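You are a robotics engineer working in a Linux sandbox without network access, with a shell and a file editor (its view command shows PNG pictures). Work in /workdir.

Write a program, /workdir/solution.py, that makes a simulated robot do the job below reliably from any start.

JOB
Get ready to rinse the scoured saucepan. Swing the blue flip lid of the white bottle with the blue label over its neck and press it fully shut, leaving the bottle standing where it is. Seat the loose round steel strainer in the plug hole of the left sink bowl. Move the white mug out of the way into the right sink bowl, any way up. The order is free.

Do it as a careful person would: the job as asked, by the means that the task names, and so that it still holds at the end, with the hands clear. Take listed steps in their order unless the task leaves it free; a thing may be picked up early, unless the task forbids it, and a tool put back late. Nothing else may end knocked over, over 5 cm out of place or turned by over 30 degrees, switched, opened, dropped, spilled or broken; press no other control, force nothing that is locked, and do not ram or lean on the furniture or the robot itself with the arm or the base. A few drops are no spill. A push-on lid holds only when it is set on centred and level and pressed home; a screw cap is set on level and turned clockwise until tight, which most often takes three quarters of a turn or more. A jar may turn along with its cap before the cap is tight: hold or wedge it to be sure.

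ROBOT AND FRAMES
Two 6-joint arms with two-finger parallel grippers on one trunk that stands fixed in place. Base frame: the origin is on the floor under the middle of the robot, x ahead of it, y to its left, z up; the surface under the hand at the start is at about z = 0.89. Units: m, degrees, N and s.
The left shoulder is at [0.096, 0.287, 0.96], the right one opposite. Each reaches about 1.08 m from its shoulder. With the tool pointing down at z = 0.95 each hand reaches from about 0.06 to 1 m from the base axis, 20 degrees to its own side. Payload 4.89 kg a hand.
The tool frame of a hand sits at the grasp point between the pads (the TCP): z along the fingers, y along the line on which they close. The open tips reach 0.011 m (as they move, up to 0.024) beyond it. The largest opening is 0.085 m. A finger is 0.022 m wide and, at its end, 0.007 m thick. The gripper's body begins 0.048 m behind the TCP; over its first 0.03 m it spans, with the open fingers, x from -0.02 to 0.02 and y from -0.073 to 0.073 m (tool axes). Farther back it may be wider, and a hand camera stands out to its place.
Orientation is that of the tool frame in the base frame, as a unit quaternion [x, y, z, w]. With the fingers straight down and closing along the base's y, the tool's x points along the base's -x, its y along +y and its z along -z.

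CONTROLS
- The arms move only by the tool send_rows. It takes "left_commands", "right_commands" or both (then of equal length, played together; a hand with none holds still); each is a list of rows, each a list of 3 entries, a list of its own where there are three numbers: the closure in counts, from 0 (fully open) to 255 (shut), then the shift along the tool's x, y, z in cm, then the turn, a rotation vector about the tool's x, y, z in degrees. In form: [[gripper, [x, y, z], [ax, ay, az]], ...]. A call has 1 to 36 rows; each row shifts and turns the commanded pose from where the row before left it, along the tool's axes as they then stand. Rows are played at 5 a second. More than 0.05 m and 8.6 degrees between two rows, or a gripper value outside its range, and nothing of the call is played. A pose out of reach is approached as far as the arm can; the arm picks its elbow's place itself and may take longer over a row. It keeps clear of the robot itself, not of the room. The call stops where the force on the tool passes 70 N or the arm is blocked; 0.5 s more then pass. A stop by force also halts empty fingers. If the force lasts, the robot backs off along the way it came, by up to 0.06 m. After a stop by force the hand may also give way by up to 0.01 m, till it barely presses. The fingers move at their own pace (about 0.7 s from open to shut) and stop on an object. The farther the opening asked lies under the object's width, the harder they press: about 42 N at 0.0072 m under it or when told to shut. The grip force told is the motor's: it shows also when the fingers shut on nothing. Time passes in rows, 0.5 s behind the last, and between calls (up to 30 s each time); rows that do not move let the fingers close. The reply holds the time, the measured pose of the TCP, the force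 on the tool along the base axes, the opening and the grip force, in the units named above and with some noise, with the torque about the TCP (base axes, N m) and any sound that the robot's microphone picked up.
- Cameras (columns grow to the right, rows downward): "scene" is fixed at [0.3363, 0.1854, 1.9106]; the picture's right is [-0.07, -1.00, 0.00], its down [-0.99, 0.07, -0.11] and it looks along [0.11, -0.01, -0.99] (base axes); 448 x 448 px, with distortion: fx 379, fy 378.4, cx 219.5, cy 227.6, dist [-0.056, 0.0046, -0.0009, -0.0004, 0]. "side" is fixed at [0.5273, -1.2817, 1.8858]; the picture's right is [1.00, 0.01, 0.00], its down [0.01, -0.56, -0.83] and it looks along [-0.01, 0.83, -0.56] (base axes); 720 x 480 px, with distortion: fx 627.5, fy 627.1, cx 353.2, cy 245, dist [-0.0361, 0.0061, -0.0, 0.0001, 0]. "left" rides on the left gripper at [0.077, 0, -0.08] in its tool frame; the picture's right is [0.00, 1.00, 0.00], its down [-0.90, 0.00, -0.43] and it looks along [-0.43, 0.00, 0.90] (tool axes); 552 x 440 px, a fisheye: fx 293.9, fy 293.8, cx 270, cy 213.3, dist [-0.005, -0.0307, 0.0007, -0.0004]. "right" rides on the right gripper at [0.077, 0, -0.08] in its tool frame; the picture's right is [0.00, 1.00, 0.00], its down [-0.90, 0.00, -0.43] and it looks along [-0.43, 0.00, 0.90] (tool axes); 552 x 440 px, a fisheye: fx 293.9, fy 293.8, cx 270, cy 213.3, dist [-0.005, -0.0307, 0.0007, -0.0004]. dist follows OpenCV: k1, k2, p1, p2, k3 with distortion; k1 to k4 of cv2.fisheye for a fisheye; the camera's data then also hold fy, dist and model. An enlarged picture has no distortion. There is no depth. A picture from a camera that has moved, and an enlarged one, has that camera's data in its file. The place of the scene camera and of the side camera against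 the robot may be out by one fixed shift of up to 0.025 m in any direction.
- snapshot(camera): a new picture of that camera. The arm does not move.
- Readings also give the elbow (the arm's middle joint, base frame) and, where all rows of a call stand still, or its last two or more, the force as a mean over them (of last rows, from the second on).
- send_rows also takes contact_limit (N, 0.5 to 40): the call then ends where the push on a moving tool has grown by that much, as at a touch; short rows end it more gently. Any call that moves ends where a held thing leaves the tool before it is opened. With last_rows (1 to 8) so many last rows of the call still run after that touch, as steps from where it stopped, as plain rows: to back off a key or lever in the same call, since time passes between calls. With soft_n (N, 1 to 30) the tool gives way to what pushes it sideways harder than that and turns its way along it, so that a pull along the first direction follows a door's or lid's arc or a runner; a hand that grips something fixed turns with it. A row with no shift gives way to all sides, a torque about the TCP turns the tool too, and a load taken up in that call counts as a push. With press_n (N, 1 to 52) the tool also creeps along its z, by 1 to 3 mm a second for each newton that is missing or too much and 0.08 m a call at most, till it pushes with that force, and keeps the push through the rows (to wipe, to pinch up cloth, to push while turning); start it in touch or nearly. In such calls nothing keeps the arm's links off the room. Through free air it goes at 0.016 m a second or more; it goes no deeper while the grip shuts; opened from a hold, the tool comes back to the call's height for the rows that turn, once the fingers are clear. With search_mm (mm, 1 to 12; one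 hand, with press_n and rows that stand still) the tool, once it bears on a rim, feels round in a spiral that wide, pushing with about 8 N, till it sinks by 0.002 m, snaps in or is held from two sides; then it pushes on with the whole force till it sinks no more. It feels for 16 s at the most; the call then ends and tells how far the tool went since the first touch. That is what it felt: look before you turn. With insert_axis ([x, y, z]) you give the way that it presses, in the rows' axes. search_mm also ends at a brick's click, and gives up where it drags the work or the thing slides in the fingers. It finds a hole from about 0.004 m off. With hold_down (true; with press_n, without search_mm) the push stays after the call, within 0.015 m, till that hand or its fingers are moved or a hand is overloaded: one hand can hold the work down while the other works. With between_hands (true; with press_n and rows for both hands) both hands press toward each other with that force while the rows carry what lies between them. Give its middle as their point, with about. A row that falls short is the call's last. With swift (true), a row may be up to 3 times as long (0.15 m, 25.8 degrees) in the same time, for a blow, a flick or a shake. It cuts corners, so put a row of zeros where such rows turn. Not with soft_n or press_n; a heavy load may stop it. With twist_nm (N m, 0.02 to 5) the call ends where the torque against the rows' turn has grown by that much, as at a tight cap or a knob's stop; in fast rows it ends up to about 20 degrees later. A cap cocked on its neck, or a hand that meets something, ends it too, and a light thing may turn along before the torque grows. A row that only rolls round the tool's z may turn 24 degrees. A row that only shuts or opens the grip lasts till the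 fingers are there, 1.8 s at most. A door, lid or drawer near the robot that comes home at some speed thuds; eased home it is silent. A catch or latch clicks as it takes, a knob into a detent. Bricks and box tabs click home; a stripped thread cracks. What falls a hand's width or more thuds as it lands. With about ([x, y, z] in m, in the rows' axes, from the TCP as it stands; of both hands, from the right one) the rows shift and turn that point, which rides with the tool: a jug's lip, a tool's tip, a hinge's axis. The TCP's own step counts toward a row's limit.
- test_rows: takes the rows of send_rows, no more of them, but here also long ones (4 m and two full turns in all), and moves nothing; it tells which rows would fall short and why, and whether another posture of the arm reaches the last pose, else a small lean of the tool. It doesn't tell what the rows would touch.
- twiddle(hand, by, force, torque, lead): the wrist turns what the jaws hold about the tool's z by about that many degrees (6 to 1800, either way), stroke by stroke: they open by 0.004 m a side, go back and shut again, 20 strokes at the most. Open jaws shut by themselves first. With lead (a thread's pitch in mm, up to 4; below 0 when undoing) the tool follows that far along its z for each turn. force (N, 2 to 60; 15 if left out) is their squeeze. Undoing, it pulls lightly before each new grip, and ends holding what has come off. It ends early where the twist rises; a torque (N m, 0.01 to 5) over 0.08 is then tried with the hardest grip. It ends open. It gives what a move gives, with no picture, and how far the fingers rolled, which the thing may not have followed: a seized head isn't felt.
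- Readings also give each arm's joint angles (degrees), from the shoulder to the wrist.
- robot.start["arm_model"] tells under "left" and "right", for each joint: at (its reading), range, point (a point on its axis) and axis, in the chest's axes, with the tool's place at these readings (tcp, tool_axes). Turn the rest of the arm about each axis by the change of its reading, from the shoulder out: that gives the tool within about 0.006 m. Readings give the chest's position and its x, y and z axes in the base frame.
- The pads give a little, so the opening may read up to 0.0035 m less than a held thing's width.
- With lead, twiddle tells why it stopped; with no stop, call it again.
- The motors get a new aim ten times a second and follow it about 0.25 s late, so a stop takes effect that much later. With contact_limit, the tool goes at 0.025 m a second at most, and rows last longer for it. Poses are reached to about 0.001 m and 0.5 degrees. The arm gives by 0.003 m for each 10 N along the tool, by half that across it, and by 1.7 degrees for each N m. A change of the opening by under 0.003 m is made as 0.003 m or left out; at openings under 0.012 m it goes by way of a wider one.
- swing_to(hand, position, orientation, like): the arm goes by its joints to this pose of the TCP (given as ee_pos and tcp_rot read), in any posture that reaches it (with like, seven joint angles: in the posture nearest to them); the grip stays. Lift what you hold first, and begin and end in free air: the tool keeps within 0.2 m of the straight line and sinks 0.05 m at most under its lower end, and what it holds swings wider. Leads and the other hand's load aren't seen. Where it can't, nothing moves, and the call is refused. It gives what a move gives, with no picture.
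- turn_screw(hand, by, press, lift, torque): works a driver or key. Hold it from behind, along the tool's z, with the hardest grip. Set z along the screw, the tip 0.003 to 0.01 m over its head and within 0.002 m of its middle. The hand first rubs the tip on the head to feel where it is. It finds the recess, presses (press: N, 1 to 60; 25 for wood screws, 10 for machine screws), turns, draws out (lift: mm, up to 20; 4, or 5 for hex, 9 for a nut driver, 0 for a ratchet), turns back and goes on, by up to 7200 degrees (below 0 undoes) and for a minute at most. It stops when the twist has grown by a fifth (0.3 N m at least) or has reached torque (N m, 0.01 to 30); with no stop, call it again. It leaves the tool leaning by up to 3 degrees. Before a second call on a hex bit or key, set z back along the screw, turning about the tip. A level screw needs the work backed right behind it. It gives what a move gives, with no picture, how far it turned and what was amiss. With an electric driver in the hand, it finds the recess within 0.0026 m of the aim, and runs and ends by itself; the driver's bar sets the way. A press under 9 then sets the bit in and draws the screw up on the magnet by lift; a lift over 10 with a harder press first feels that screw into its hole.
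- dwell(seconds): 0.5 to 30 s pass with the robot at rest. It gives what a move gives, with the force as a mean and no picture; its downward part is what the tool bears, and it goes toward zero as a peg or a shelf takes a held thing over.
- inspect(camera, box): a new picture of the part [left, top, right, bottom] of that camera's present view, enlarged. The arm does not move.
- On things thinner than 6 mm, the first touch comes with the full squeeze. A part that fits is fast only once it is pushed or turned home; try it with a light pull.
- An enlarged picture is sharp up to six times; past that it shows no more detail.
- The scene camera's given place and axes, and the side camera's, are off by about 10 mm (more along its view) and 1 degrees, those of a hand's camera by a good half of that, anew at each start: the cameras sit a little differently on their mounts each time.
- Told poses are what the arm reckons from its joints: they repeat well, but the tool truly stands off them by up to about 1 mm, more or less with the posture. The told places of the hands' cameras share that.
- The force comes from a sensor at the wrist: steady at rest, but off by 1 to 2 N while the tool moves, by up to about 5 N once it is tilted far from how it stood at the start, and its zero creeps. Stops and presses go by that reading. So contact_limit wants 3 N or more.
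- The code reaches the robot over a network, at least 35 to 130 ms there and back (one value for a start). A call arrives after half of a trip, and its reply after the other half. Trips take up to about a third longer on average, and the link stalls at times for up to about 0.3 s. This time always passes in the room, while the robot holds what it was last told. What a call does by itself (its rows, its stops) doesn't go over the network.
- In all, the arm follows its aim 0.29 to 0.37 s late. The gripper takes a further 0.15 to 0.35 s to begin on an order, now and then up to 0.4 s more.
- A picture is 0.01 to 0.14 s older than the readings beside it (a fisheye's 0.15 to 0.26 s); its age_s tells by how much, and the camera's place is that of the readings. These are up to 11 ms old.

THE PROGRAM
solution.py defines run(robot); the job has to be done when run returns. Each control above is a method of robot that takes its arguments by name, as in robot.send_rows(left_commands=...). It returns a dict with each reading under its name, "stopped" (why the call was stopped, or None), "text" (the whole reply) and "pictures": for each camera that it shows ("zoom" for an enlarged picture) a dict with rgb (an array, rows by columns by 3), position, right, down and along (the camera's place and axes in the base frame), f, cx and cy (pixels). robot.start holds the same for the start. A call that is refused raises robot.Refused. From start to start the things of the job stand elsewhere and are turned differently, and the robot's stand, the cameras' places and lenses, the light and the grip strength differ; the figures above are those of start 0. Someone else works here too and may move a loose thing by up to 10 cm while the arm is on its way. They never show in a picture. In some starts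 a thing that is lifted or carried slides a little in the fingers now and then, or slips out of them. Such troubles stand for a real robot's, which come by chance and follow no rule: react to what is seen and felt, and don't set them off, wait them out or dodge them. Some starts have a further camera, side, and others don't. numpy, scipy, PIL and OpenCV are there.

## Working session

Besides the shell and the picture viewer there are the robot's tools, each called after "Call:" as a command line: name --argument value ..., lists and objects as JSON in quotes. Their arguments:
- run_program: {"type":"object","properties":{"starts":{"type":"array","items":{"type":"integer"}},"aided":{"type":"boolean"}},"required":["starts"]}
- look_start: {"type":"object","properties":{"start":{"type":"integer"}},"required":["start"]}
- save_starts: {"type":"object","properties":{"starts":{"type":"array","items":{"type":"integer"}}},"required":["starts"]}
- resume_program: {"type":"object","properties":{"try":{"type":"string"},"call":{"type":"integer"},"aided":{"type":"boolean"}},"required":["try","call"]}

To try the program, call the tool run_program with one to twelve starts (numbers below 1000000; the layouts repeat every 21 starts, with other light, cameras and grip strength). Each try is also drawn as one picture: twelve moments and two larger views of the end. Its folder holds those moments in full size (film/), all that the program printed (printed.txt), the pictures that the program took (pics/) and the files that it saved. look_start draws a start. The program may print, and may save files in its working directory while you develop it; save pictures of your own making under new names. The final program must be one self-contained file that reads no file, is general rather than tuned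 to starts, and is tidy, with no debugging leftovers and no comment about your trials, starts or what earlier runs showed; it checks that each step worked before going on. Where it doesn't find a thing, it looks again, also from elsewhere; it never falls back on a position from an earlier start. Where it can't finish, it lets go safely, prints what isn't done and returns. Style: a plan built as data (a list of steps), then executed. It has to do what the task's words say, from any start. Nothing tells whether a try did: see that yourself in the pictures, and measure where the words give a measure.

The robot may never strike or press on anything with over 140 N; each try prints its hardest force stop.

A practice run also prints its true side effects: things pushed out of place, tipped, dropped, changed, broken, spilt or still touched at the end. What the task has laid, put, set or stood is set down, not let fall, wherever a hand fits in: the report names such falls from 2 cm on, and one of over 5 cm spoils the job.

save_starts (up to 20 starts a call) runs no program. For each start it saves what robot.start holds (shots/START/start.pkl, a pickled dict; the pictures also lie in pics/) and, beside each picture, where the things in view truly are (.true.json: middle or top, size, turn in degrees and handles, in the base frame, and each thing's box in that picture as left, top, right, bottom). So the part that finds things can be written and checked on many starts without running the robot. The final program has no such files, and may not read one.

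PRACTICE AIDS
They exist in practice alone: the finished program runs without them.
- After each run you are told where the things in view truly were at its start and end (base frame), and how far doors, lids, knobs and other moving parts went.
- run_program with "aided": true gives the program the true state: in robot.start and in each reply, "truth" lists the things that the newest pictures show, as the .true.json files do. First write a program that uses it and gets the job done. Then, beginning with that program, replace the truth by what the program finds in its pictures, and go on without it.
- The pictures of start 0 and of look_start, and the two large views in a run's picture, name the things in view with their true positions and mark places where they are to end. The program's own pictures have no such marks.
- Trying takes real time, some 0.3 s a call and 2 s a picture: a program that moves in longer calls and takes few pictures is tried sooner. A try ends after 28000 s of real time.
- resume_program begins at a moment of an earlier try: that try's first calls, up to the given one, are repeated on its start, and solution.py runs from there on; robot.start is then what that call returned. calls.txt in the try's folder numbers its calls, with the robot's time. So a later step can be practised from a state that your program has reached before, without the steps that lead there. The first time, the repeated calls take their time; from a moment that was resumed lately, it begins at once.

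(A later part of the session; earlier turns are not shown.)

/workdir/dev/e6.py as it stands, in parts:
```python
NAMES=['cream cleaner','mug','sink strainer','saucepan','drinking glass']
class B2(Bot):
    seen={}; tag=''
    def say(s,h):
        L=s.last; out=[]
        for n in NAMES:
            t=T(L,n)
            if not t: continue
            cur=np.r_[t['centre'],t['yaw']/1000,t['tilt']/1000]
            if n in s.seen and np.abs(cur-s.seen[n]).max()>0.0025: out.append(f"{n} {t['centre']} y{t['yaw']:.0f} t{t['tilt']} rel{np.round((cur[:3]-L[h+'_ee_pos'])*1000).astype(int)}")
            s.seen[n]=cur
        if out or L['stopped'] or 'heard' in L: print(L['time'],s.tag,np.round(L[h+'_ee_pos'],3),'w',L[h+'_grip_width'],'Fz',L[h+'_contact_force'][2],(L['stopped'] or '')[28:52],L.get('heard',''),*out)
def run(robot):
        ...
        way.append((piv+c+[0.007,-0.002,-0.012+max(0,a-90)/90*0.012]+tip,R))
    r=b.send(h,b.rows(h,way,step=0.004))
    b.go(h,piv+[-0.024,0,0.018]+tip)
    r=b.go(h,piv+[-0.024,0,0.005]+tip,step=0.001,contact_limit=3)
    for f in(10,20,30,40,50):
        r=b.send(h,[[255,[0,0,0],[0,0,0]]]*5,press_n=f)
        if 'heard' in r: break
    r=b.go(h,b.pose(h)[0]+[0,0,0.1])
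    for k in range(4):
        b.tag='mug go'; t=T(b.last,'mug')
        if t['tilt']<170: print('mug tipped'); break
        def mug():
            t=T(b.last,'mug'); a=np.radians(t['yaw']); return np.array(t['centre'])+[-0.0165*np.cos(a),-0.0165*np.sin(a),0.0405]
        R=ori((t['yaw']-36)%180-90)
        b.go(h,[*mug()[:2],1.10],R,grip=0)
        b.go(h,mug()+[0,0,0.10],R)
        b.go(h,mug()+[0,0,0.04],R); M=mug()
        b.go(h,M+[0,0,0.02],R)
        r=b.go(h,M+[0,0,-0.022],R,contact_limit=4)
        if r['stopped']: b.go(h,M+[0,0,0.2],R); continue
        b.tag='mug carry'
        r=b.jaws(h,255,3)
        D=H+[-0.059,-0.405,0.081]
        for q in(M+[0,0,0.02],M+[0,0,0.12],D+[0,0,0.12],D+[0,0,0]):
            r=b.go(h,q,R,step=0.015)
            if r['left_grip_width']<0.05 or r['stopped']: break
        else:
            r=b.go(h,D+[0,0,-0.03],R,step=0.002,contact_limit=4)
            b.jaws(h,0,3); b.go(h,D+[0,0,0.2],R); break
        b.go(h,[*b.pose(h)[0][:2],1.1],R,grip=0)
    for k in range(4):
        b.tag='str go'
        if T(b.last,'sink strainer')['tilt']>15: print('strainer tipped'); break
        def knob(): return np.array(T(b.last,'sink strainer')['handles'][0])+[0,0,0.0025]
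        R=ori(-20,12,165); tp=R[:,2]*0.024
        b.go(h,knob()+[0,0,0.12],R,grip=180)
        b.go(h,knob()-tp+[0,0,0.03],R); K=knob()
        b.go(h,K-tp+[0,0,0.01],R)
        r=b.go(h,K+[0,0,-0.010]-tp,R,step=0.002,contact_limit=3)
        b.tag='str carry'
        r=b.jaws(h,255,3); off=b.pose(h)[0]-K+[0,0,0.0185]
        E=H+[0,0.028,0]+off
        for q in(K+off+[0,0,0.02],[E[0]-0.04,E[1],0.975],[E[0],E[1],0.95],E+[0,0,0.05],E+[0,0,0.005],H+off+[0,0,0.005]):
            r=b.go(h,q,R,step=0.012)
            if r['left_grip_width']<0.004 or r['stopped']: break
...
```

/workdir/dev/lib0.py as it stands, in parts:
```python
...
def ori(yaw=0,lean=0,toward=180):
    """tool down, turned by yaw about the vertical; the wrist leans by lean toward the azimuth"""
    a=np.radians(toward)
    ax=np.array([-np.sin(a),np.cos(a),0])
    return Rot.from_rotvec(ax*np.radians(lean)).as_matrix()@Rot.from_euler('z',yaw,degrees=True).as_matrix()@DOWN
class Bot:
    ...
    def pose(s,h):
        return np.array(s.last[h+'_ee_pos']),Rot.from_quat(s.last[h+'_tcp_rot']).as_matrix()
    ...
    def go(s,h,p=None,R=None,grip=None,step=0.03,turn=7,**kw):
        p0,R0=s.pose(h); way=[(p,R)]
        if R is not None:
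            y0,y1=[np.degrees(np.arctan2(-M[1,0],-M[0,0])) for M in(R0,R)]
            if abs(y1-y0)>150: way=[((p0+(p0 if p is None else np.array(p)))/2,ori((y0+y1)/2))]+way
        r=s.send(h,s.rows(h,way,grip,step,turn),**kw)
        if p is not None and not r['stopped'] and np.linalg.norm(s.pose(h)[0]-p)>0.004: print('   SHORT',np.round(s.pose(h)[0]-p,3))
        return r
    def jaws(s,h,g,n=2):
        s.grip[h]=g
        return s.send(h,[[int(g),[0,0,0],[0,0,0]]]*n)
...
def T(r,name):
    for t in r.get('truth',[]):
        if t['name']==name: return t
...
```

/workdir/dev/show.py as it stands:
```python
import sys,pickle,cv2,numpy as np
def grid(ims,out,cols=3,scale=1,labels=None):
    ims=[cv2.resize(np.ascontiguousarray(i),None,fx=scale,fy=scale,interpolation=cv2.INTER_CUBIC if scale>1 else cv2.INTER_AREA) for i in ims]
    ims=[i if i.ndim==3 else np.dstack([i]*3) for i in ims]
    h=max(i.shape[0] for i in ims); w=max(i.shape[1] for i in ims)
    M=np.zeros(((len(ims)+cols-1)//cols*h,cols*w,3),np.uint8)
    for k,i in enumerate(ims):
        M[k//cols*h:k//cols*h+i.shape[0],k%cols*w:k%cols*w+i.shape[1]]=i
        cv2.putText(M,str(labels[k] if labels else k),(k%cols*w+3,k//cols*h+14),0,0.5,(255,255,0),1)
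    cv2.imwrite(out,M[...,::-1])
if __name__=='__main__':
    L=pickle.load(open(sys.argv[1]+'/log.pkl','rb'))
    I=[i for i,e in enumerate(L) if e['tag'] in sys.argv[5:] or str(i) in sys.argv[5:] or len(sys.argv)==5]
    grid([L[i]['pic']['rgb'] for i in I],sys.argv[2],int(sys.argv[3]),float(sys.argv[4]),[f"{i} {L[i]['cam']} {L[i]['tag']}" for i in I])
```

Call:
run_program --starts '[3]' --aided true

```text
start 3: the program ran to its end; ended at 63 s after 47 calls; force stops 0; side effects: none; picture: runs/010_start3/film.png
truly, at the start (base frame, m): cream cleaner flip lid middle [0.623, 0.07, 0.995], turned to 120.0 degrees (shut 0.0, open 150.0); sink strainer middle [0.275, 0.368, 0.91], turned -90.0 degrees; left plug hole top [0.534, 0.435, 0.749], turned -90.0 degrees; mug middle [0.46, 0.308, 0.813], turned 102.0 degrees; right sink bowl top [0.544, -0.001, 0.773], turned -90.0 degrees; tap spout middle [0.641, 0.244, 0.954], turned to 0.0 degrees (shut 0.0, open 113.0); tap lever middle [0.671, 0.17, 0.988], turned to -0.0 degrees (shut 0.0, open 24.0); cream cleaner middle [0.59, 0.07, 0.876], turned -90.0 degrees; soap pump middle [0.751, -0.125, 0.976], slid to -0.0 (shut 0.0, open 0.013); tap heat control middle [0.683, 0.181, 0.963], turned to 45.0 degrees (shut 45.0, open -45.0); saucepan middle [0.538, 0.372, 0.818], turned 134.0 degrees; sponge middle [0.45, -0.295, 0.916]; washing-up liquid middle [0.665, -0.295, 1.012], turned -15.0 degrees; drinking glass middle [0.615, 0.469, 0.829], turned -90.0 degrees; steel scourer middle [0.563, -0.294, 0.915]
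truly, at the end (base frame, m): cream cleaner flip lid middle [0.623, 0.07, 0.995], turned to 120.0 degrees (shut 0.0, open 150.0); sink strainer middle [0.533, 0.435, 0.759], turned -2.0 degrees; left plug hole top [0.534, 0.435, 0.749], turned -90.0 degrees; mug middle [0.46, 0.308, 0.813], turned 102.0 degrees; right sink bowl top [0.544, -0.001, 0.773], turned -90.0 degrees; saucepan middle [0.535, 0.369, 0.818], turned 136.0 degrees; drinking glass middle [0.615, 0.469, 0.829], turned -90.0 degrees; tap spout middle [0.641, 0.244, 0.954], turned to 0.0 degrees (shut 0.0, open 113.0); sponge middle [0.45, -0.295, 0.916]; tap heat control middle [0.683, 0.181, 0.963], turned to 45.0 degrees (shut 45.0, open -45.0); tap lever middle [0.671, 0.17, 0.988], turned to -0.0 degrees (shut 0.0, open 24.0); steel scourer middle [0.563, -0.294, 0.915]; dish rack middle [0.678, -0.59, 0.966], turned -90.0 degrees; cream cleaner middle [0.59, 0.07, 0.876], turned -90.0 degrees; washing-up liquid middle [0.665, -0.295, 1.012], turned -15.0 degrees; drip tray middle [0.678, -0.59, 0.906], turned -90.0 degrees
truly, parts that move: cream cleaner flip lid turns from 0 (shut) to 150 (open) degrees: 120 at the start, 120 to 120 on the way, 120 at the end; tap spout turns from 0 (shut) to 113 (open) degrees: 0 at the start, 0 to 0 on the way, 0 at the end; tap lever turns from 0 (shut) to 24 (open) degrees: -0 at the start, -0 to -0 on the way, -0 at the end; soap pump slides from 0 (shut) to 13 (open) mm: -0 at the start, -0 to -0 on the way, -0 at the end; tap heat control turns from 45 (shut) to -45 (open) degrees: 45 at the start, 45 to 45 on the way, 45 at the end; lamp switch turns from -8 (shut) to 8 (open) degrees: 8 at the start, 8 to 8 on the way, 8 at the end; dishwasher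 program dial turns from 0 (shut) to 240 (open) degrees: 0 at the start, 0 to 0 on the way, 0 at the end; left sink cupboard door turns from 0 (shut) to 80 (open) degrees: 0 at the start, 0 to 0 on the way, 0 at the end
xes)", 'left hand would fall short': "row 2, 3 (row 2: the arm would meet the robot's body; short by 0.029 m and 9.0 degrees; no clear posture reaches the last pose from here; it does with the tool turned by [-1.0, 15.0, -3.0] degrees about the base axes)", 'pictures': {}}
-45 {'stopped': None, 'text': 'every row is in reach', 'every row is in reach': '', 'pictures': {}}
-90 {'stopped': None, 'text': 'every row is in reach', 'every row is in reach': '', 'pictures': {}}
-135 {'stopped': None, 'text': 'every row is in reach', 'every row is in reach': '', 'pictures': {}}
{'stopped': None, 'text': "left hand would fall short: row 4 (row 4: the arm would meet the robot's body; short by 0.079 m and 0.0 degrees; no clear posture reaches the last pose from here)", 'left hand would fall short': "row 4 (row 4: the arm would meet the robot's body; short by 0.079 m and 0.0 degrees; no clear posture reaches the last pose from here)", 'pictures': {}}
18.7 park [0.279 0.37  0.936] w 0.0251 F [0.4, -0.1, 1.2] ): the force on the tool 
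21.8 str carry [0.279 0.37  0.936] w 0.0137 F [0.4, 0.0, 0.7]   sink strainer [0.274, 0.367, 0.91] y-91 t0 rel[ -5  -3 -26]
kt [-2.62914482e-06 -3.54745961e-05  1.79030370e-02]
23.6 str carry [0.278 0.37  0.976] w 0.0137 F [0.3, 0.8, -0.6]   sink strainer [0.274, 0.367, 0.95] y-91 t0 rel[ -5  -3 -26]
30.8 str carry [0.431 0.437 0.977] w 0.0137 F [-0.9, 0.1, -0.9]   sink strainer [0.434, 0.435, 0.951] y-1 t5 rel[  3  -2 -26]
35.1 str carry [0.537 0.456 0.958] w 0.0137 F [-0.8, -0.1, -0.8]   sink strainer [0.54, 0.455, 0.932] y-1 t5 rel[  3  -1 -26]
37.6 str carry [0.537 0.456 0.877] w 0.0137 F [-0.2, -0.1, -0.1]   sink strainer [0.54, 0.454, 0.851] y-2 t5 rel[  3  -2 -26]
39.5 str carry [0.537 0.456 0.818] w 0.0137 F [-0.2, -0.3, 0.2]   sink strainer [0.54, 0.454, 0.792] y-1 t5 rel[  3  -2 -26]
41.3 str carry [0.531 0.439 0.814] w 0.0137 F [0.6, 0.9, -0.9]   sink strainer [0.533, 0.435, 0.788] y-1 t1 rel[  2  -4 -26] saucepan [0.535, 0.369, 0.818] y136 t180 rel[  4 -70   4]
46.5 str carry [0.531 0.438 0.785] w 0.0137 F [0.0, -0.2, 0.8] ): the force on the tool  sink strainer [0.534, 0.435, 0.759] y-2 t0 rel[  3  -3 -26]
END cream cleaner ([0.59, 0.07, 0.876], -90.0, 0, [0.773, 0.978])
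END mug ([0.46, 0.308, 0.813], 102.0, 180, [0.773, 0.854])
END sink strainer ([0.533, 0.435, 0.759], -2.0, 0, [0.749, 0.768])
END saucepan ([0.535, 0.369, 0.818], 136.0, 180, [0.773, 0.862])
END drinking glass ([0.615, 0.469, 0.829], -90.0, 180, [0.773, 0.885])
```

```bash
cd /workdir && python3 dev/show.py runs/010_start3 dev/a.png 4 0.9; ls runs/010_start3/film
```

```text
00_0s.png
01_5s.png
02_10s.png
03_16s.png
04_22s.png
05_27s.png
06_35s.png
07_41s.png
08_47s.png
09_53s.png
10_59s.png
11_63s.png
```

View /workdir/dev/a.png

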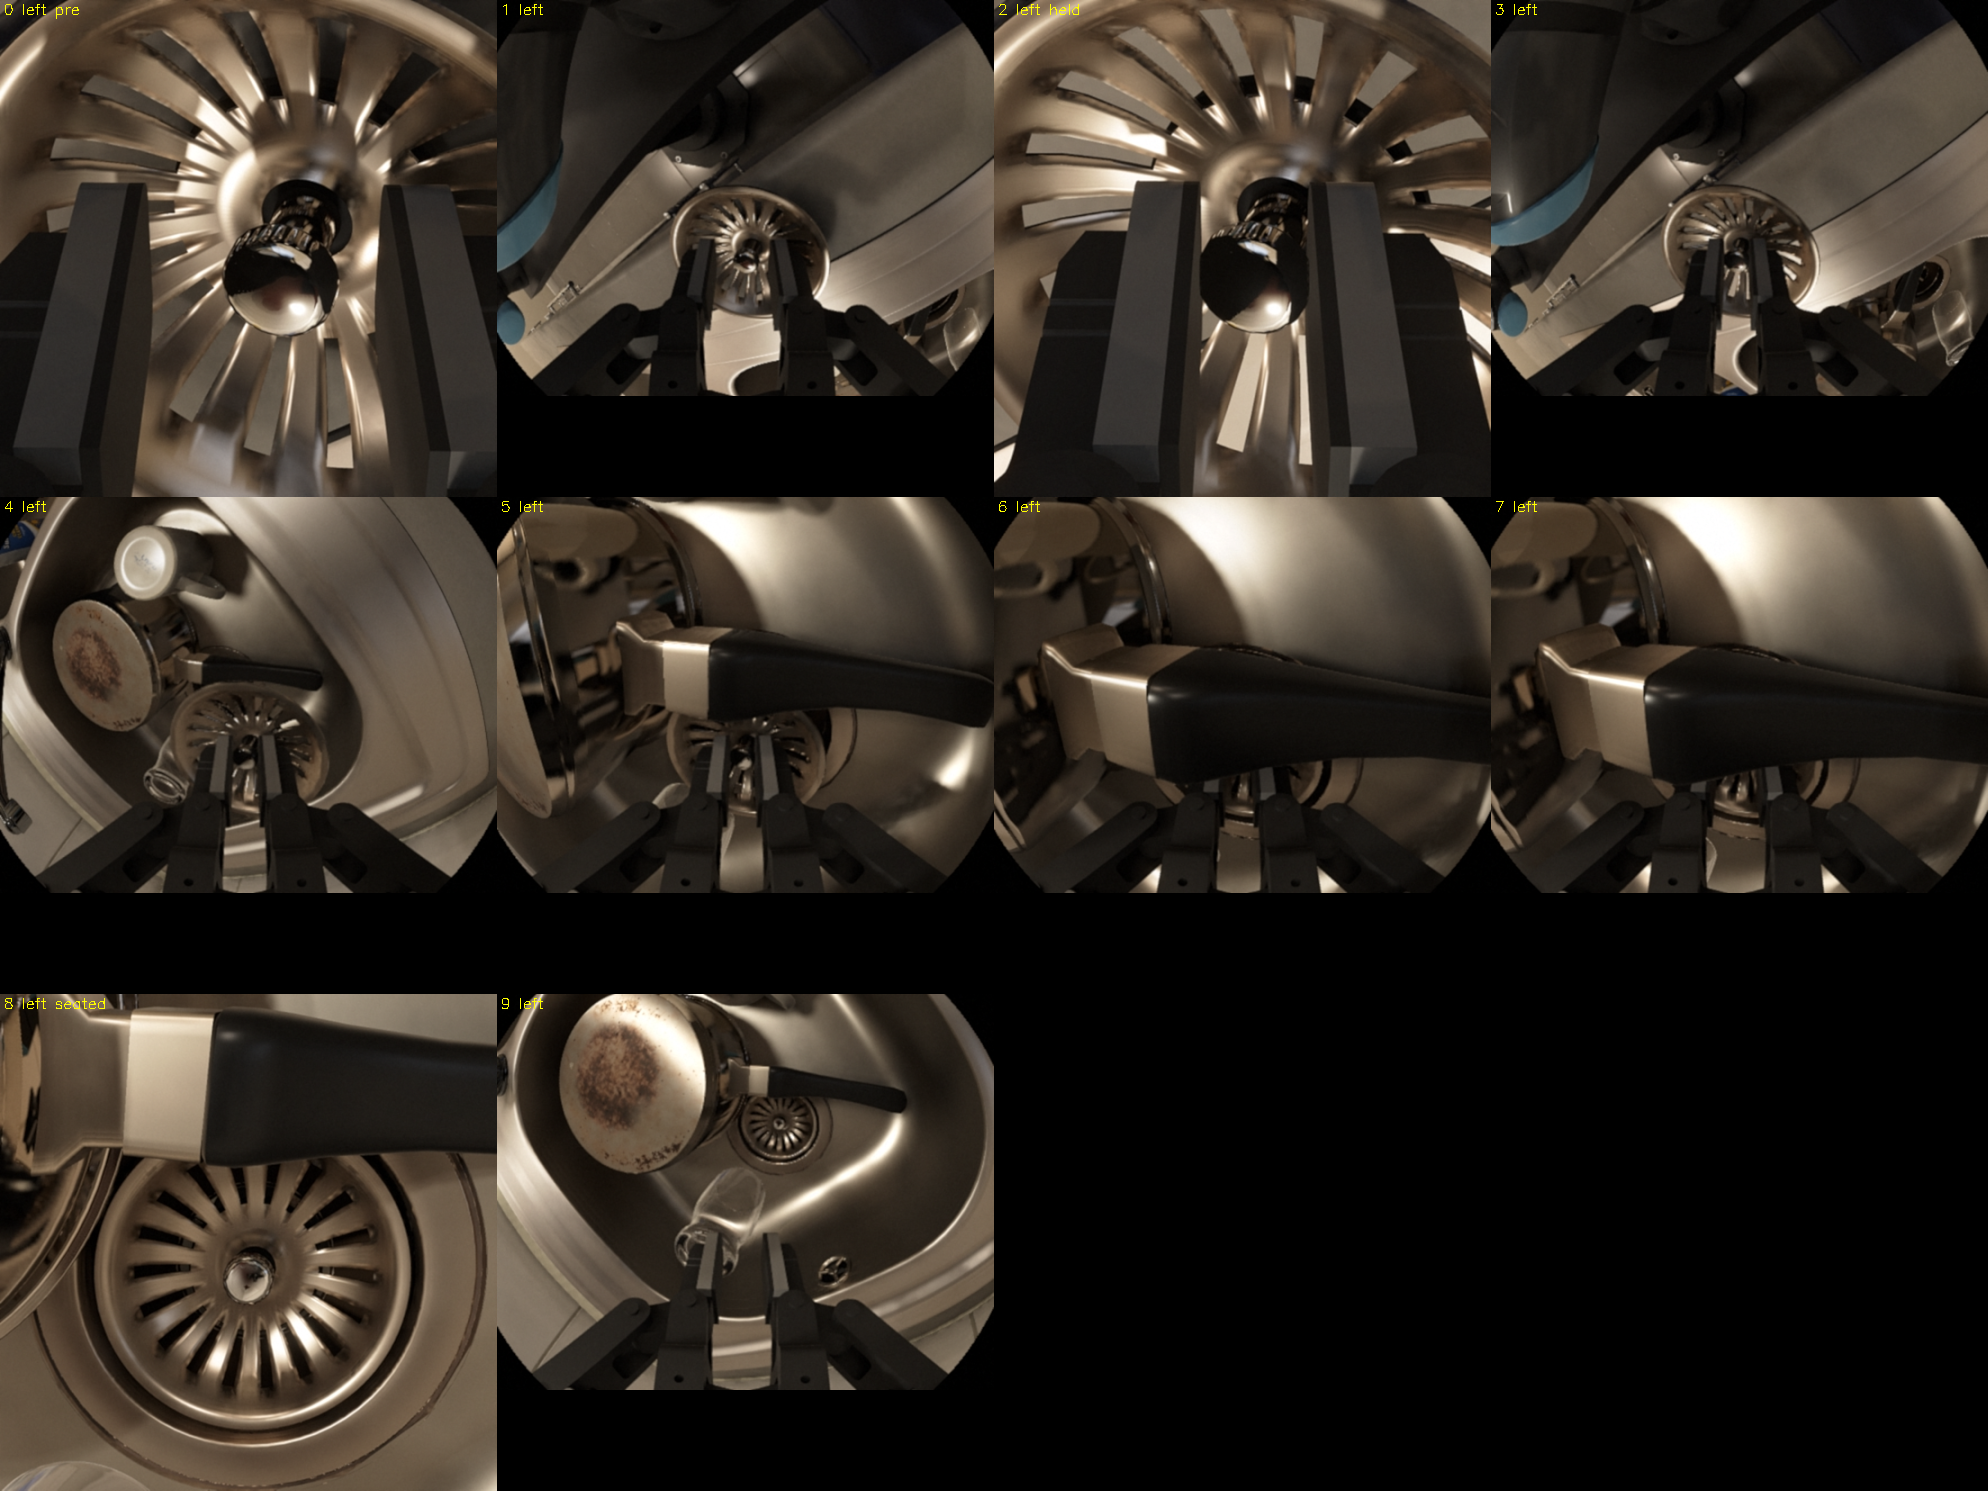

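View /workdir/runs/010_start3/film.png

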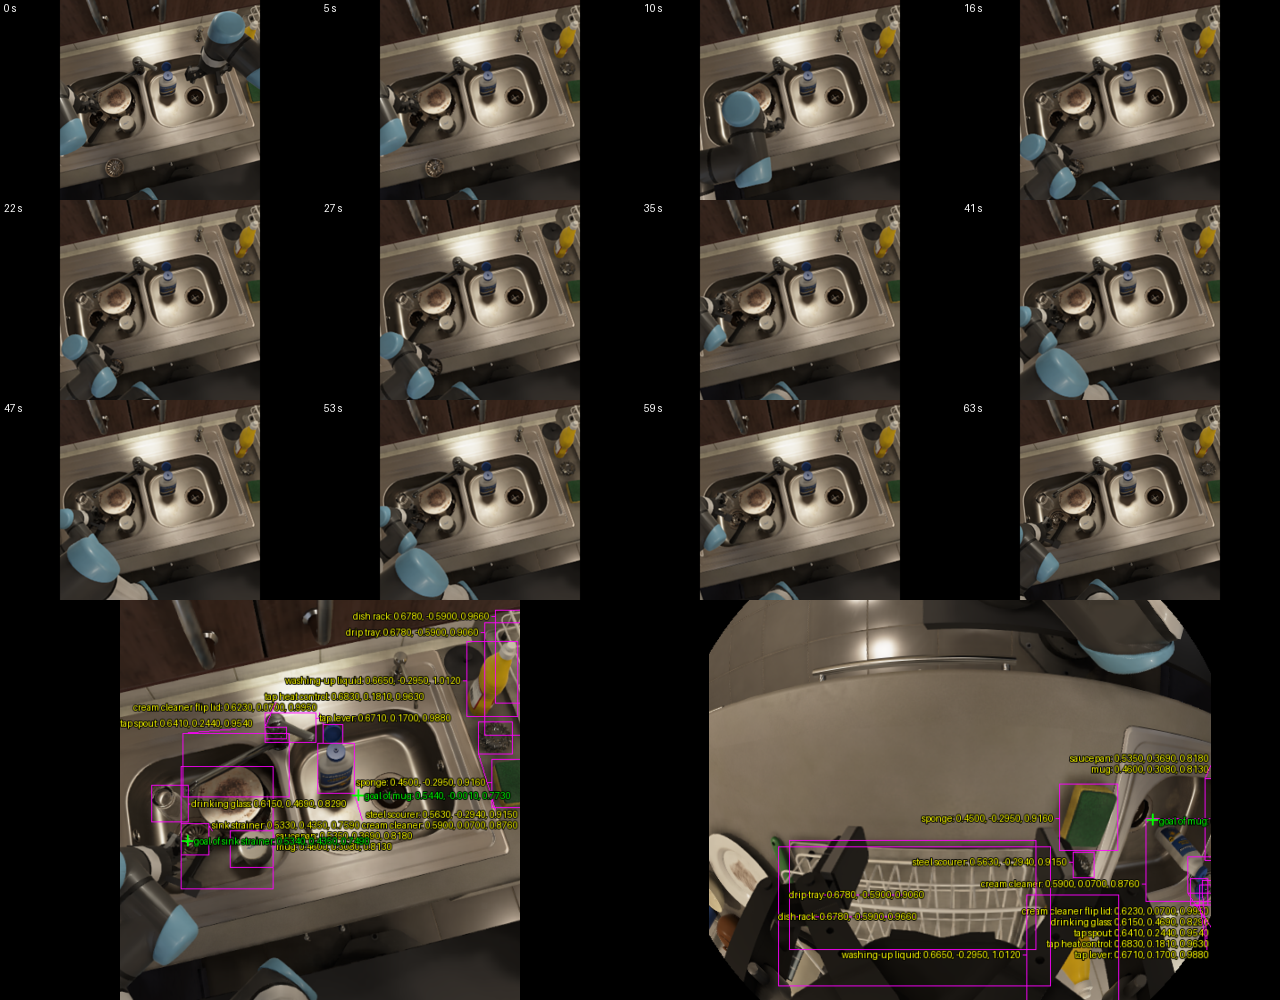

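```bash
cd /workdir && python3 - <<'E'
s=open('dev/e6.py').read()
a=s.index("    for k in range(4):\n        b.tag='str go'")
s=s[:a]+'''    for k in range(4):
        b.tag='str go'
        if T(b.last,'sink strainer')['tilt']>15: print('strainer tipped'); break
        def knob(): return np.array(T(b.last,'sink strainer')['handles'][0])+[0,0,0.0025]
        R=ori(-40,16,40); tp=R[:,2]*0.0179
        b.go(h,[*knob()[:2],1.05],R,grip=180)
        b.go(h,knob()-tp+[0,0,0.04],R); K=knob()
        b.go(h,K-tp+[0,0,0.02],R)
        r=b.go(h,K+[0,0,-0.004]-tp,R,step=0.002,contact_limit=3)
        b.tag='str carry'; b.held='sink strainer'
        r=b.jaws(h,255,3); kt=R.T@(K-b.pose(h)[0])
        b.go(h,b.pose(h)[0]+[0,0,0.03],R,step=0.01)
        R=ori(50,16,130); off=np.array([0.007,0.016,0]); Q=Rot.from_rotvec(np.cross([0,0,-1],off)/0.26*1.2).as_matrix()@R
        def at(k,z,d=0): 
            Q=Rot.from_rotvec(np.cross([0,0,-1],off*k)/0.26*1.2).as_matrix()@R
            return np.array([*(H+off*k)[:2]+[d,0],z])-Q@kt,Q
        for q in(at(1,0.95,-0.14),at(1,0.94),at(1,0.86),at(1,0.797),at(.8,.791),at(.4,.786),at(0,.783)):
            r=b.go(h,*q,step=0.012)
            if r['left_grip_width']<0.004 or r['stopped']: break
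        else:
            r=b.go(h,*at(0,.76),step=0.002,contact_limit=4); b.held=None
            b.jaws(h,200,3)
            for q in(at(0,.79),at(1,.82),at(1,.94),at(1,.96,-0.12)): b.go(h,*q,step=0.01)
            break
        b.held=None
        b.go(h,[*b.pose(h)[0][:2],1.0],R,grip=180)
    for n in NAMES: print('END',n,(s:=T(b.last,n)) and (s['centre'],s['yaw'],s['tilt']))
    print(' '*1500)
'''
s=s.replace("            if n in s.seen and np.abs","            if n==s.held:\n                cur=np.r_[s.pose(h)[1].T@(cur[:3]-L[h+'_ee_pos']),0,0]\n                if np.abs(cur-s.seen[n]).max()>0.002: out.append(f\"{n} intool {np.round(cur[:3]*1000)} {t['centre']} t{t['tilt']}\")\n            elif n in s.seen and np.abs").replace("seen={}; tag=''","seen={}; tag=''; held=None")
s=s.replace("b.tag='mug carry'","b.tag='mug carry'; b.held='mug'").replace("b.jaws(h,0,3); b.go","b.held=None; b.jaws(h,0,3); b.go").replace("        b.go(h,[*b.pose(h)[0][:2],1.1],R,grip=0)","        b.held=None; b.go(h,[*b.pose(h)[0][:2],1.1],R,grip=0)")
open('dev/e8.py','w').write(s)
E
cat dev/lib0.py dev/e8.py > solution.py
```

```text
(no output)
```

Call:
run_program --starts '[4,5,6,7,8,9,10,11,12,13,14,15]' --aided true

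```text
start 4: the program ran to its end; ended at 102 s after 47 calls; force stops 0; side effects: none; picture: runs/011_start4/film.png
truly, at the start (base frame, m): cream cleaner flip lid middle [0.623, 0.02, 0.995], turned to 120.0 degrees (shut 0.0, open 150.0); sink strainer middle [0.275, 0.318, 0.91], turned -90.0 degrees; left plug hole top [0.534, 0.385, 0.749], turned -90.0 degrees; mug middle [0.46, 0.258, 0.813], turned 102.0 degrees; right sink bowl top [0.544, -0.051, 0.773], turned -90.0 degrees; tap spout middle [0.641, 0.194, 0.954], turned to 0.0 degrees (shut 0.0, open 113.0); tap lever middle [0.671, 0.12, 0.988], turned to -0.0 degrees (shut 0.0, open 24.0); tap heat control middle [0.683, 0.131, 0.963], turned to 45.0 degrees (shut 45.0, open -45.0); drinking glass middle [0.615, 0.419, 0.829], turned -90.0 degrees; cream cleaner middle [0.59, 0.02, 0.876], turned -90.0 degrees; saucepan middle [0.538, 0.322, 0.818], turned 134.0 degrees; soap pump middle [0.751, -0.175, 0.976], slid to -0.0 (shut 0.0, open 0.013); sponge middle [0.45, -0.345, 0.916]; washing-up liquid middle [0.665, -0.345, 1.012], turned -15.0 degrees; steel scourer middle [0.563, -0.344, 0.915]
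truly, at the end (base frame, m): cream cleaner flip lid middle [0.59, 0.02, 0.983], turned to -0.0 degrees (shut 0.0, open 150.0); sink strainer middle [0.532, 0.385, 0.759], turned -1.0 degrees; mug middle [0.471, -0.004, 0.814], turned 103.0 degrees; right sink bowl top [0.544, -0.051, 0.773], turned -90.0 degrees; saucepan middle [0.538, 0.322, 0.818], turned 134.0 degrees; drinking glass middle [0.615, 0.419, 0.829], turned -90.0 degrees; sponge middle [0.45, -0.345, 0.916]; tap spout middle [0.641, 0.194, 0.954], turned to 0.0 degrees (shut 0.0, open 113.0); steel scourer middle [0.563, -0.344, 0.915]; tap heat control middle [0.683, 0.131, 0.963], turned to 45.0 degrees (shut 45.0, open -45.0); tap lever middle [0.671, 0.12, 0.988], turned to -0.0 degrees (shut 0.0, open 24.0); washing-up liquid middle [0.665, -0.345, 1.012], turned -15.0 degrees; dish rack middle [0.678, -0.64, 0.966], turned -90.0 degrees; cream cleaner middle [0.59, 0.02, 0.876], turned -90.0 degrees; drip tray middle [0.678, -0.64, 0.906], turned -90.0 degrees
truly, parts that move: cream cleaner flip lid turns from 0 (shut) to 150 (open) degrees: 120 at the start, -0 to 120 on the way, -0 at the end; tap spout turns from 0 (shut) to 113 (open) degrees: 0 at the start, 0 to 0 on the way, 0 at the end; tap lever turns from 0 (shut) to 24 (open) degrees: -0 at the start, -0 to -0 on the way, -0 at the end; tap heat control turns from 45 (shut) to -45 (open) degrees: 45 at the start, 45 to 45 on the way, 45 at the end; soap pump slides from 0 (shut) to 13 (open) mm: -0 at the start, -0 to -0 on the way, -0 at the end; left sink cupboard door turns from 0 (shut) to 80 (open) degrees: 0 at the start, 0 to 0 on the way, 0 at the end; right sink cupboard door turns from 0 (shut) to 108 (open) degrees: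 0 at the start, 0 to 0 on the way, 0 at the end
 lid [0.586 0.02  1.012] w 0.0 Fz 20.4  click
   SHORT [ 0.001  0.    -0.01 ]
44.9 mug carry [0.463 0.242 0.832] w 0.0679 Fz 0.6   mug intool [10. 13. 18.] [0.46, 0.258, 0.814] t180
58.5 mug carry [ 0.475 -0.02   0.832] w 0.0679 Fz -1.8 ): the force on the tool 
60.2 mug carry [ 0.475 -0.02   0.832] w 0.0852 Fz 0.2   mug [0.471, -0.004, 0.814] y103 t180 rel[ -4  16 -18]
71.5 str go [0.279 0.321 0.936] w 0.0252 Fz 1.2 ): the force on the tool 
73.5 str carry [0.279 0.321 0.936] w 0.0137 Fz 0.7   sink strainer intool [-0.  2. 26.] [0.275, 0.318, 0.91] t1
91.2 str carry [0.53  0.389 0.784] w 0.0137 Fz 1.7 ): the force on the tool 
92.9 str carry [0.53  0.389 0.784] w 0.0187 Fz 1.3   sink strainer [0.532, 0.385, 0.759] y-1 t0 rel[  2  -4 -25]
END cream cleaner ([0.59, 0.02, 0.876], -90.0, 0)
END mug ([0.471, -0.004, 0.814], 103.0, 180)
END sink strainer ([0.532, 0.385, 0.759], -1.0, 0)
END saucepan ([0.538, 0.322, 0.818], 134.0, 180)
END drinking glass ([0.615, 0.419, 0.829], -90.0, 180)

start 5: the program ran to its end; ended at 102 s after 47 calls; force stops 0; side effects: none; picture: runs/011_start5/film.png
truly, at the start (base frame, m): cream cleaner flip lid middle [0.673, 0.02, 0.995], turned to 120.0 degrees (shut 0.0, open 150.0); sink strainer middle [0.325, 0.318, 0.91], turned -90.0 degrees; left plug hole top [0.584, 0.385, 0.749], turned -90.0 degrees; mug middle [0.51, 0.258, 0.813], turned 102.0 degrees; right sink bowl top [0.594, -0.051, 0.773], turned -90.0 degrees; cream cleaner middle [0.64, 0.02, 0.876], turned -90.0 degrees; sponge middle [0.5, -0.345, 0.916]; tap lever middle [0.721, 0.12, 0.988], turned to -0.0 degrees (shut 0.0, open 24.0); steel scourer middle [0.613, -0.344, 0.915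]; soap pump middle [0.801, -0.175, 0.976], slid to -0.0 (shut 0.0, open 0.013); tap heat control middle [0.733, 0.131, 0.963], turned to 45.0 degrees (shut 45.0, open -45.0); washing-up liquid middle [0.715, -0.345, 1.012], turned -15.0 degrees; tap spout middle [0.691, 0.194, 0.954], turned to 0.0 degrees (shut 0.0, open 113.0); saucepan middle [0.588, 0.322, 0.818], turned 134.0 degrees
truly, at the end (base frame, m): cream cleaner flip lid middle [0.64, 0.02, 0.983], turned to -0.0 degrees (shut 0.0, open 150.0); sink strainer middle [0.582, 0.384, 0.759], turned 0.0 degrees; mug middle [0.522, -0.004, 0.814], turned 103.0 degrees; right sink bowl top [0.594, -0.051, 0.773], turned -90.0 degrees; saucepan middle [0.588, 0.322, 0.818], turned 134.0 degrees; drinking glass middle [0.665, 0.419, 0.829], turned -90.0 degrees; tap spout middle [0.691, 0.194, 0.954], turned to 0.0 degrees (shut 0.0, open 113.0); sponge middle [0.5, -0.345, 0.916]; tap heat control middle [0.733, 0.131, 0.963], turned to 45.0 degrees (shut 45.0, open -45.0); tap lever middle [0.721, 0.12, 0.988], turned to -0.0 degrees (shut 0.0, open 24.0); dishwasher program dial middle [0.305, -0.61, 0.777], turned to 0.0 degrees (shut 0.0, open 240.0); steel scourer middle [0.613, -0.344, 0.915]; lamp switch middle [0.1, 0.595, 1.03], turned to 8.0 degrees (shut -8.0, open 8.0); cream cleaner middle [0.64, 0.02, 0.876], turned -90.0 degrees; washing-up liquid middle [0.715, -0.345, 1.012], turned -15.0 degrees
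truly, parts that move: cream cleaner flip lid turns from 0 (shut) to 150 (open) degrees: 120 at the start, -0 to 120 on the way, -0 at the end; tap lever turns from 0 (shut) to 24 (open) degrees: -0 at the start, -0 to -0 on the way, -0 at the end; soap pump slides from 0 (shut) to 13 (open) mm: -0 at the start, -0 to -0 on the way, -0 at the end; tap heat control turns from 45 (shut) to -45 (open) degrees: 45 at the start, 45 to 45 on the way, 45 at the end; tap spout turns from 0 (shut) to 113 (open) degrees: 0 at the start, 0 to 0 on the way, 0 at the end; lamp switch turns from -8 (shut) to 8 (open) degrees: 8 at the start, 8 to 8 on the way, 8 at the end; left sink cupboard door turns from 0 (shut) to 80 (open) degrees: 0 at the start, 0 to 0 on the way, 0 at the end; right sink cupboard door turns from 0 (shut) to 108 (open) degrees: 0 at the start, 0 to 0 on the way, 0 at the end
.4 lid [0.636 0.02  1.012] w 0.0 Fz 20.4  click
   SHORT [-0.     0.    -0.009]
44.9 mug carry [0.513 0.242 0.832] w 0.068 Fz 0.7   mug intool [10. 12. 18.] [0.509, 0.257, 0.814] t180
58.6 mug carry [ 0.526 -0.02   0.832] w 0.068 Fz -2.1 ): the force on the tool 
60.4 mug carry [ 0.526 -0.02   0.832] w 0.0852 Fz 0.0   mug [0.522, -0.004, 0.814] y103 t180 rel[ -4  16 -18]
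71.9 str go [0.329 0.321 0.935] w 0.0248 Fz 0.0 ): the force on the tool 
73.8 str carry [0.329 0.321 0.935] w 0.0136 Fz -0.2   sink strainer intool [ 0.  1. 26.] [0.324, 0.317, 0.91] t0
91.2 str carry [0.58  0.389 0.784] w 0.0136 Fz 0.2 ): the force on the tool 
92.7 str carry [0.58  0.389 0.784] w 0.0189 Fz 0.1   sink strainer [0.582, 0.384, 0.759] y0 t0 rel[  2  -5 -24]
END cream cleaner ([0.64, 0.02, 0.876], -90.0, 0)
END mug ([0.522, -0.004, 0.814], 103.0, 180)
END sink strainer ([0.582, 0.384, 0.759], 0.0, 0)
END saucepan ([0.588, 0.322, 0.818], 134.0, 180)
END drinking glass ([0.665, 0.419, 0.829], -90.0, 180)

start 6: the program ran to its end; ended at 102 s after 47 calls; force stops 0; side effects: none; picture: runs/011_start6/film.png
truly, at the start (base frame, m): cream cleaner flip lid middle [0.623, 0.02, 0.995], turned to 120.0 degrees (shut 0.0, open 150.0); sink strainer middle [0.275, 0.318, 0.91], turned -90.0 degrees; left plug hole top [0.534, 0.385, 0.749], turned -90.0 degrees; mug middle [0.46, 0.258, 0.813], turned 102.0 degrees; right sink bowl top [0.544, -0.051, 0.773], turned -90.0 degrees; tap lever middle [0.671, 0.12, 0.988], turned to -0.0 degrees (shut 0.0, open 24.0); cream cleaner middle [0.59, 0.02, 0.876], turned -90.0 degrees; tap heat control middle [0.683, 0.131, 0.963], turned to 45.0 degrees (shut 45.0, open -45.0); tap spout middle [0.641, 0.194, 0.954], turned to 0.0 degrees (shut 0.0, open 113.0); soap pump middle [0.751, -0.175, 0.976], slid to -0.0 (shut 0.0, open 0.013); drinking glass middle [0.615, 0.419, 0.829], turned -90.0 degrees; saucepan middle [0.538, 0.322, 0.818], turned 134.0 degrees; sponge middle [0.45, -0.345, 0.916]; washing-up liquid middle [0.665, -0.345, 1.012], turned -15.0 degrees; steel scourer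 middle [0.563, -0.344, 0.915]
truly, at the end (base frame, m): cream cleaner flip lid middle [0.59, 0.02, 0.983], turned to -0.0 degrees (shut 0.0, open 150.0); sink strainer middle [0.533, 0.385, 0.759], turned -1.0 degrees; left plug hole top [0.534, 0.385, 0.749], turned -90.0 degrees; mug middle [0.472, -0.003, 0.814], turned 103.0 degrees; right sink bowl top [0.544, -0.051, 0.773], turned -90.0 degrees; saucepan middle [0.538, 0.322, 0.818], turned 134.0 degrees; drinking glass middle [0.615, 0.419, 0.829], turned -90.0 degrees; sponge middle [0.45, -0.345, 0.916]; tap spout middle [0.641, 0.194, 0.954], turned to 0.0 degrees (shut 0.0, open 113.0); steel scourer middle [0.563, -0.344, 0.915]; tap heat control middle [0.683, 0.131, 0.963], turned to 45.0 degrees (shut 45.0, open -45.0); tap lever middle [0.671, 0.12, 0.988], turned to -0.0 degrees (shut 0.0, open 24.0); washing-up liquid middle [0.665, -0.345, 1.012], turned -15.0 degrees; lamp switch middle [0.05, 0.595, 1.03], turned to 8.0 degrees (shut -8.0, open 8.0); dish rack middle [0.678, -0.64, 0.966], turned -90.0 degrees; cream cleaner middle [0.59, 0.02, 0.876], turned -90.0 degrees
truly, parts that move: cream cleaner flip lid turns from 0 (shut) to 150 (open) degrees: 120 at the start, -0 to 120 on the way, -0 at the end; tap lever turns from 0 (shut) to 24 (open) degrees: -0 at the start, -0 to -0 on the way, -0 at the end; tap heat control turns from 45 (shut) to -45 (open) degrees: 45 at the start, 45 to 45 on the way, 45 at the end; tap spout turns from 0 (shut) to 113 (open) degrees: 0 at the start, 0 to 0 on the way, 0 at the end; soap pump slides from 0 (shut) to 13 (open) mm: -0 at the start, -0 to -0 on the way, -0 at the end; left sink cupboard door turns from 0 (shut) to 80 (open) degrees: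 0 at the start, 0 to 0 on the way, 0 at the end; right sink cupboard door turns from 0 (shut) to 108 (open) degrees: 0 at the start, 0 to 0 on the way, 0 at the end; lamp switch turns from -8 (shut) to 8 (open) degrees: 8 at the start, 8 to 8 on the way, 8 at the end
 lid [0.585 0.02  1.012] w 0.0 Fz 18.4  click
   SHORT [ 0.001  0.001 -0.01 ]
44.8 mug carry [0.463 0.242 0.832] w 0.0679 Fz 0.5   mug intool [10. 13. 18.] [0.459, 0.258, 0.814] t180
58.2 mug carry [ 0.476 -0.02   0.832] w 0.0679 Fz -1.7 ): the force on the tool 
60.0 mug carry [ 0.476 -0.02   0.832] w 0.085 Fz 0.1   mug [0.472, -0.003, 0.814] y103 t180 rel[ -4  17 -18]
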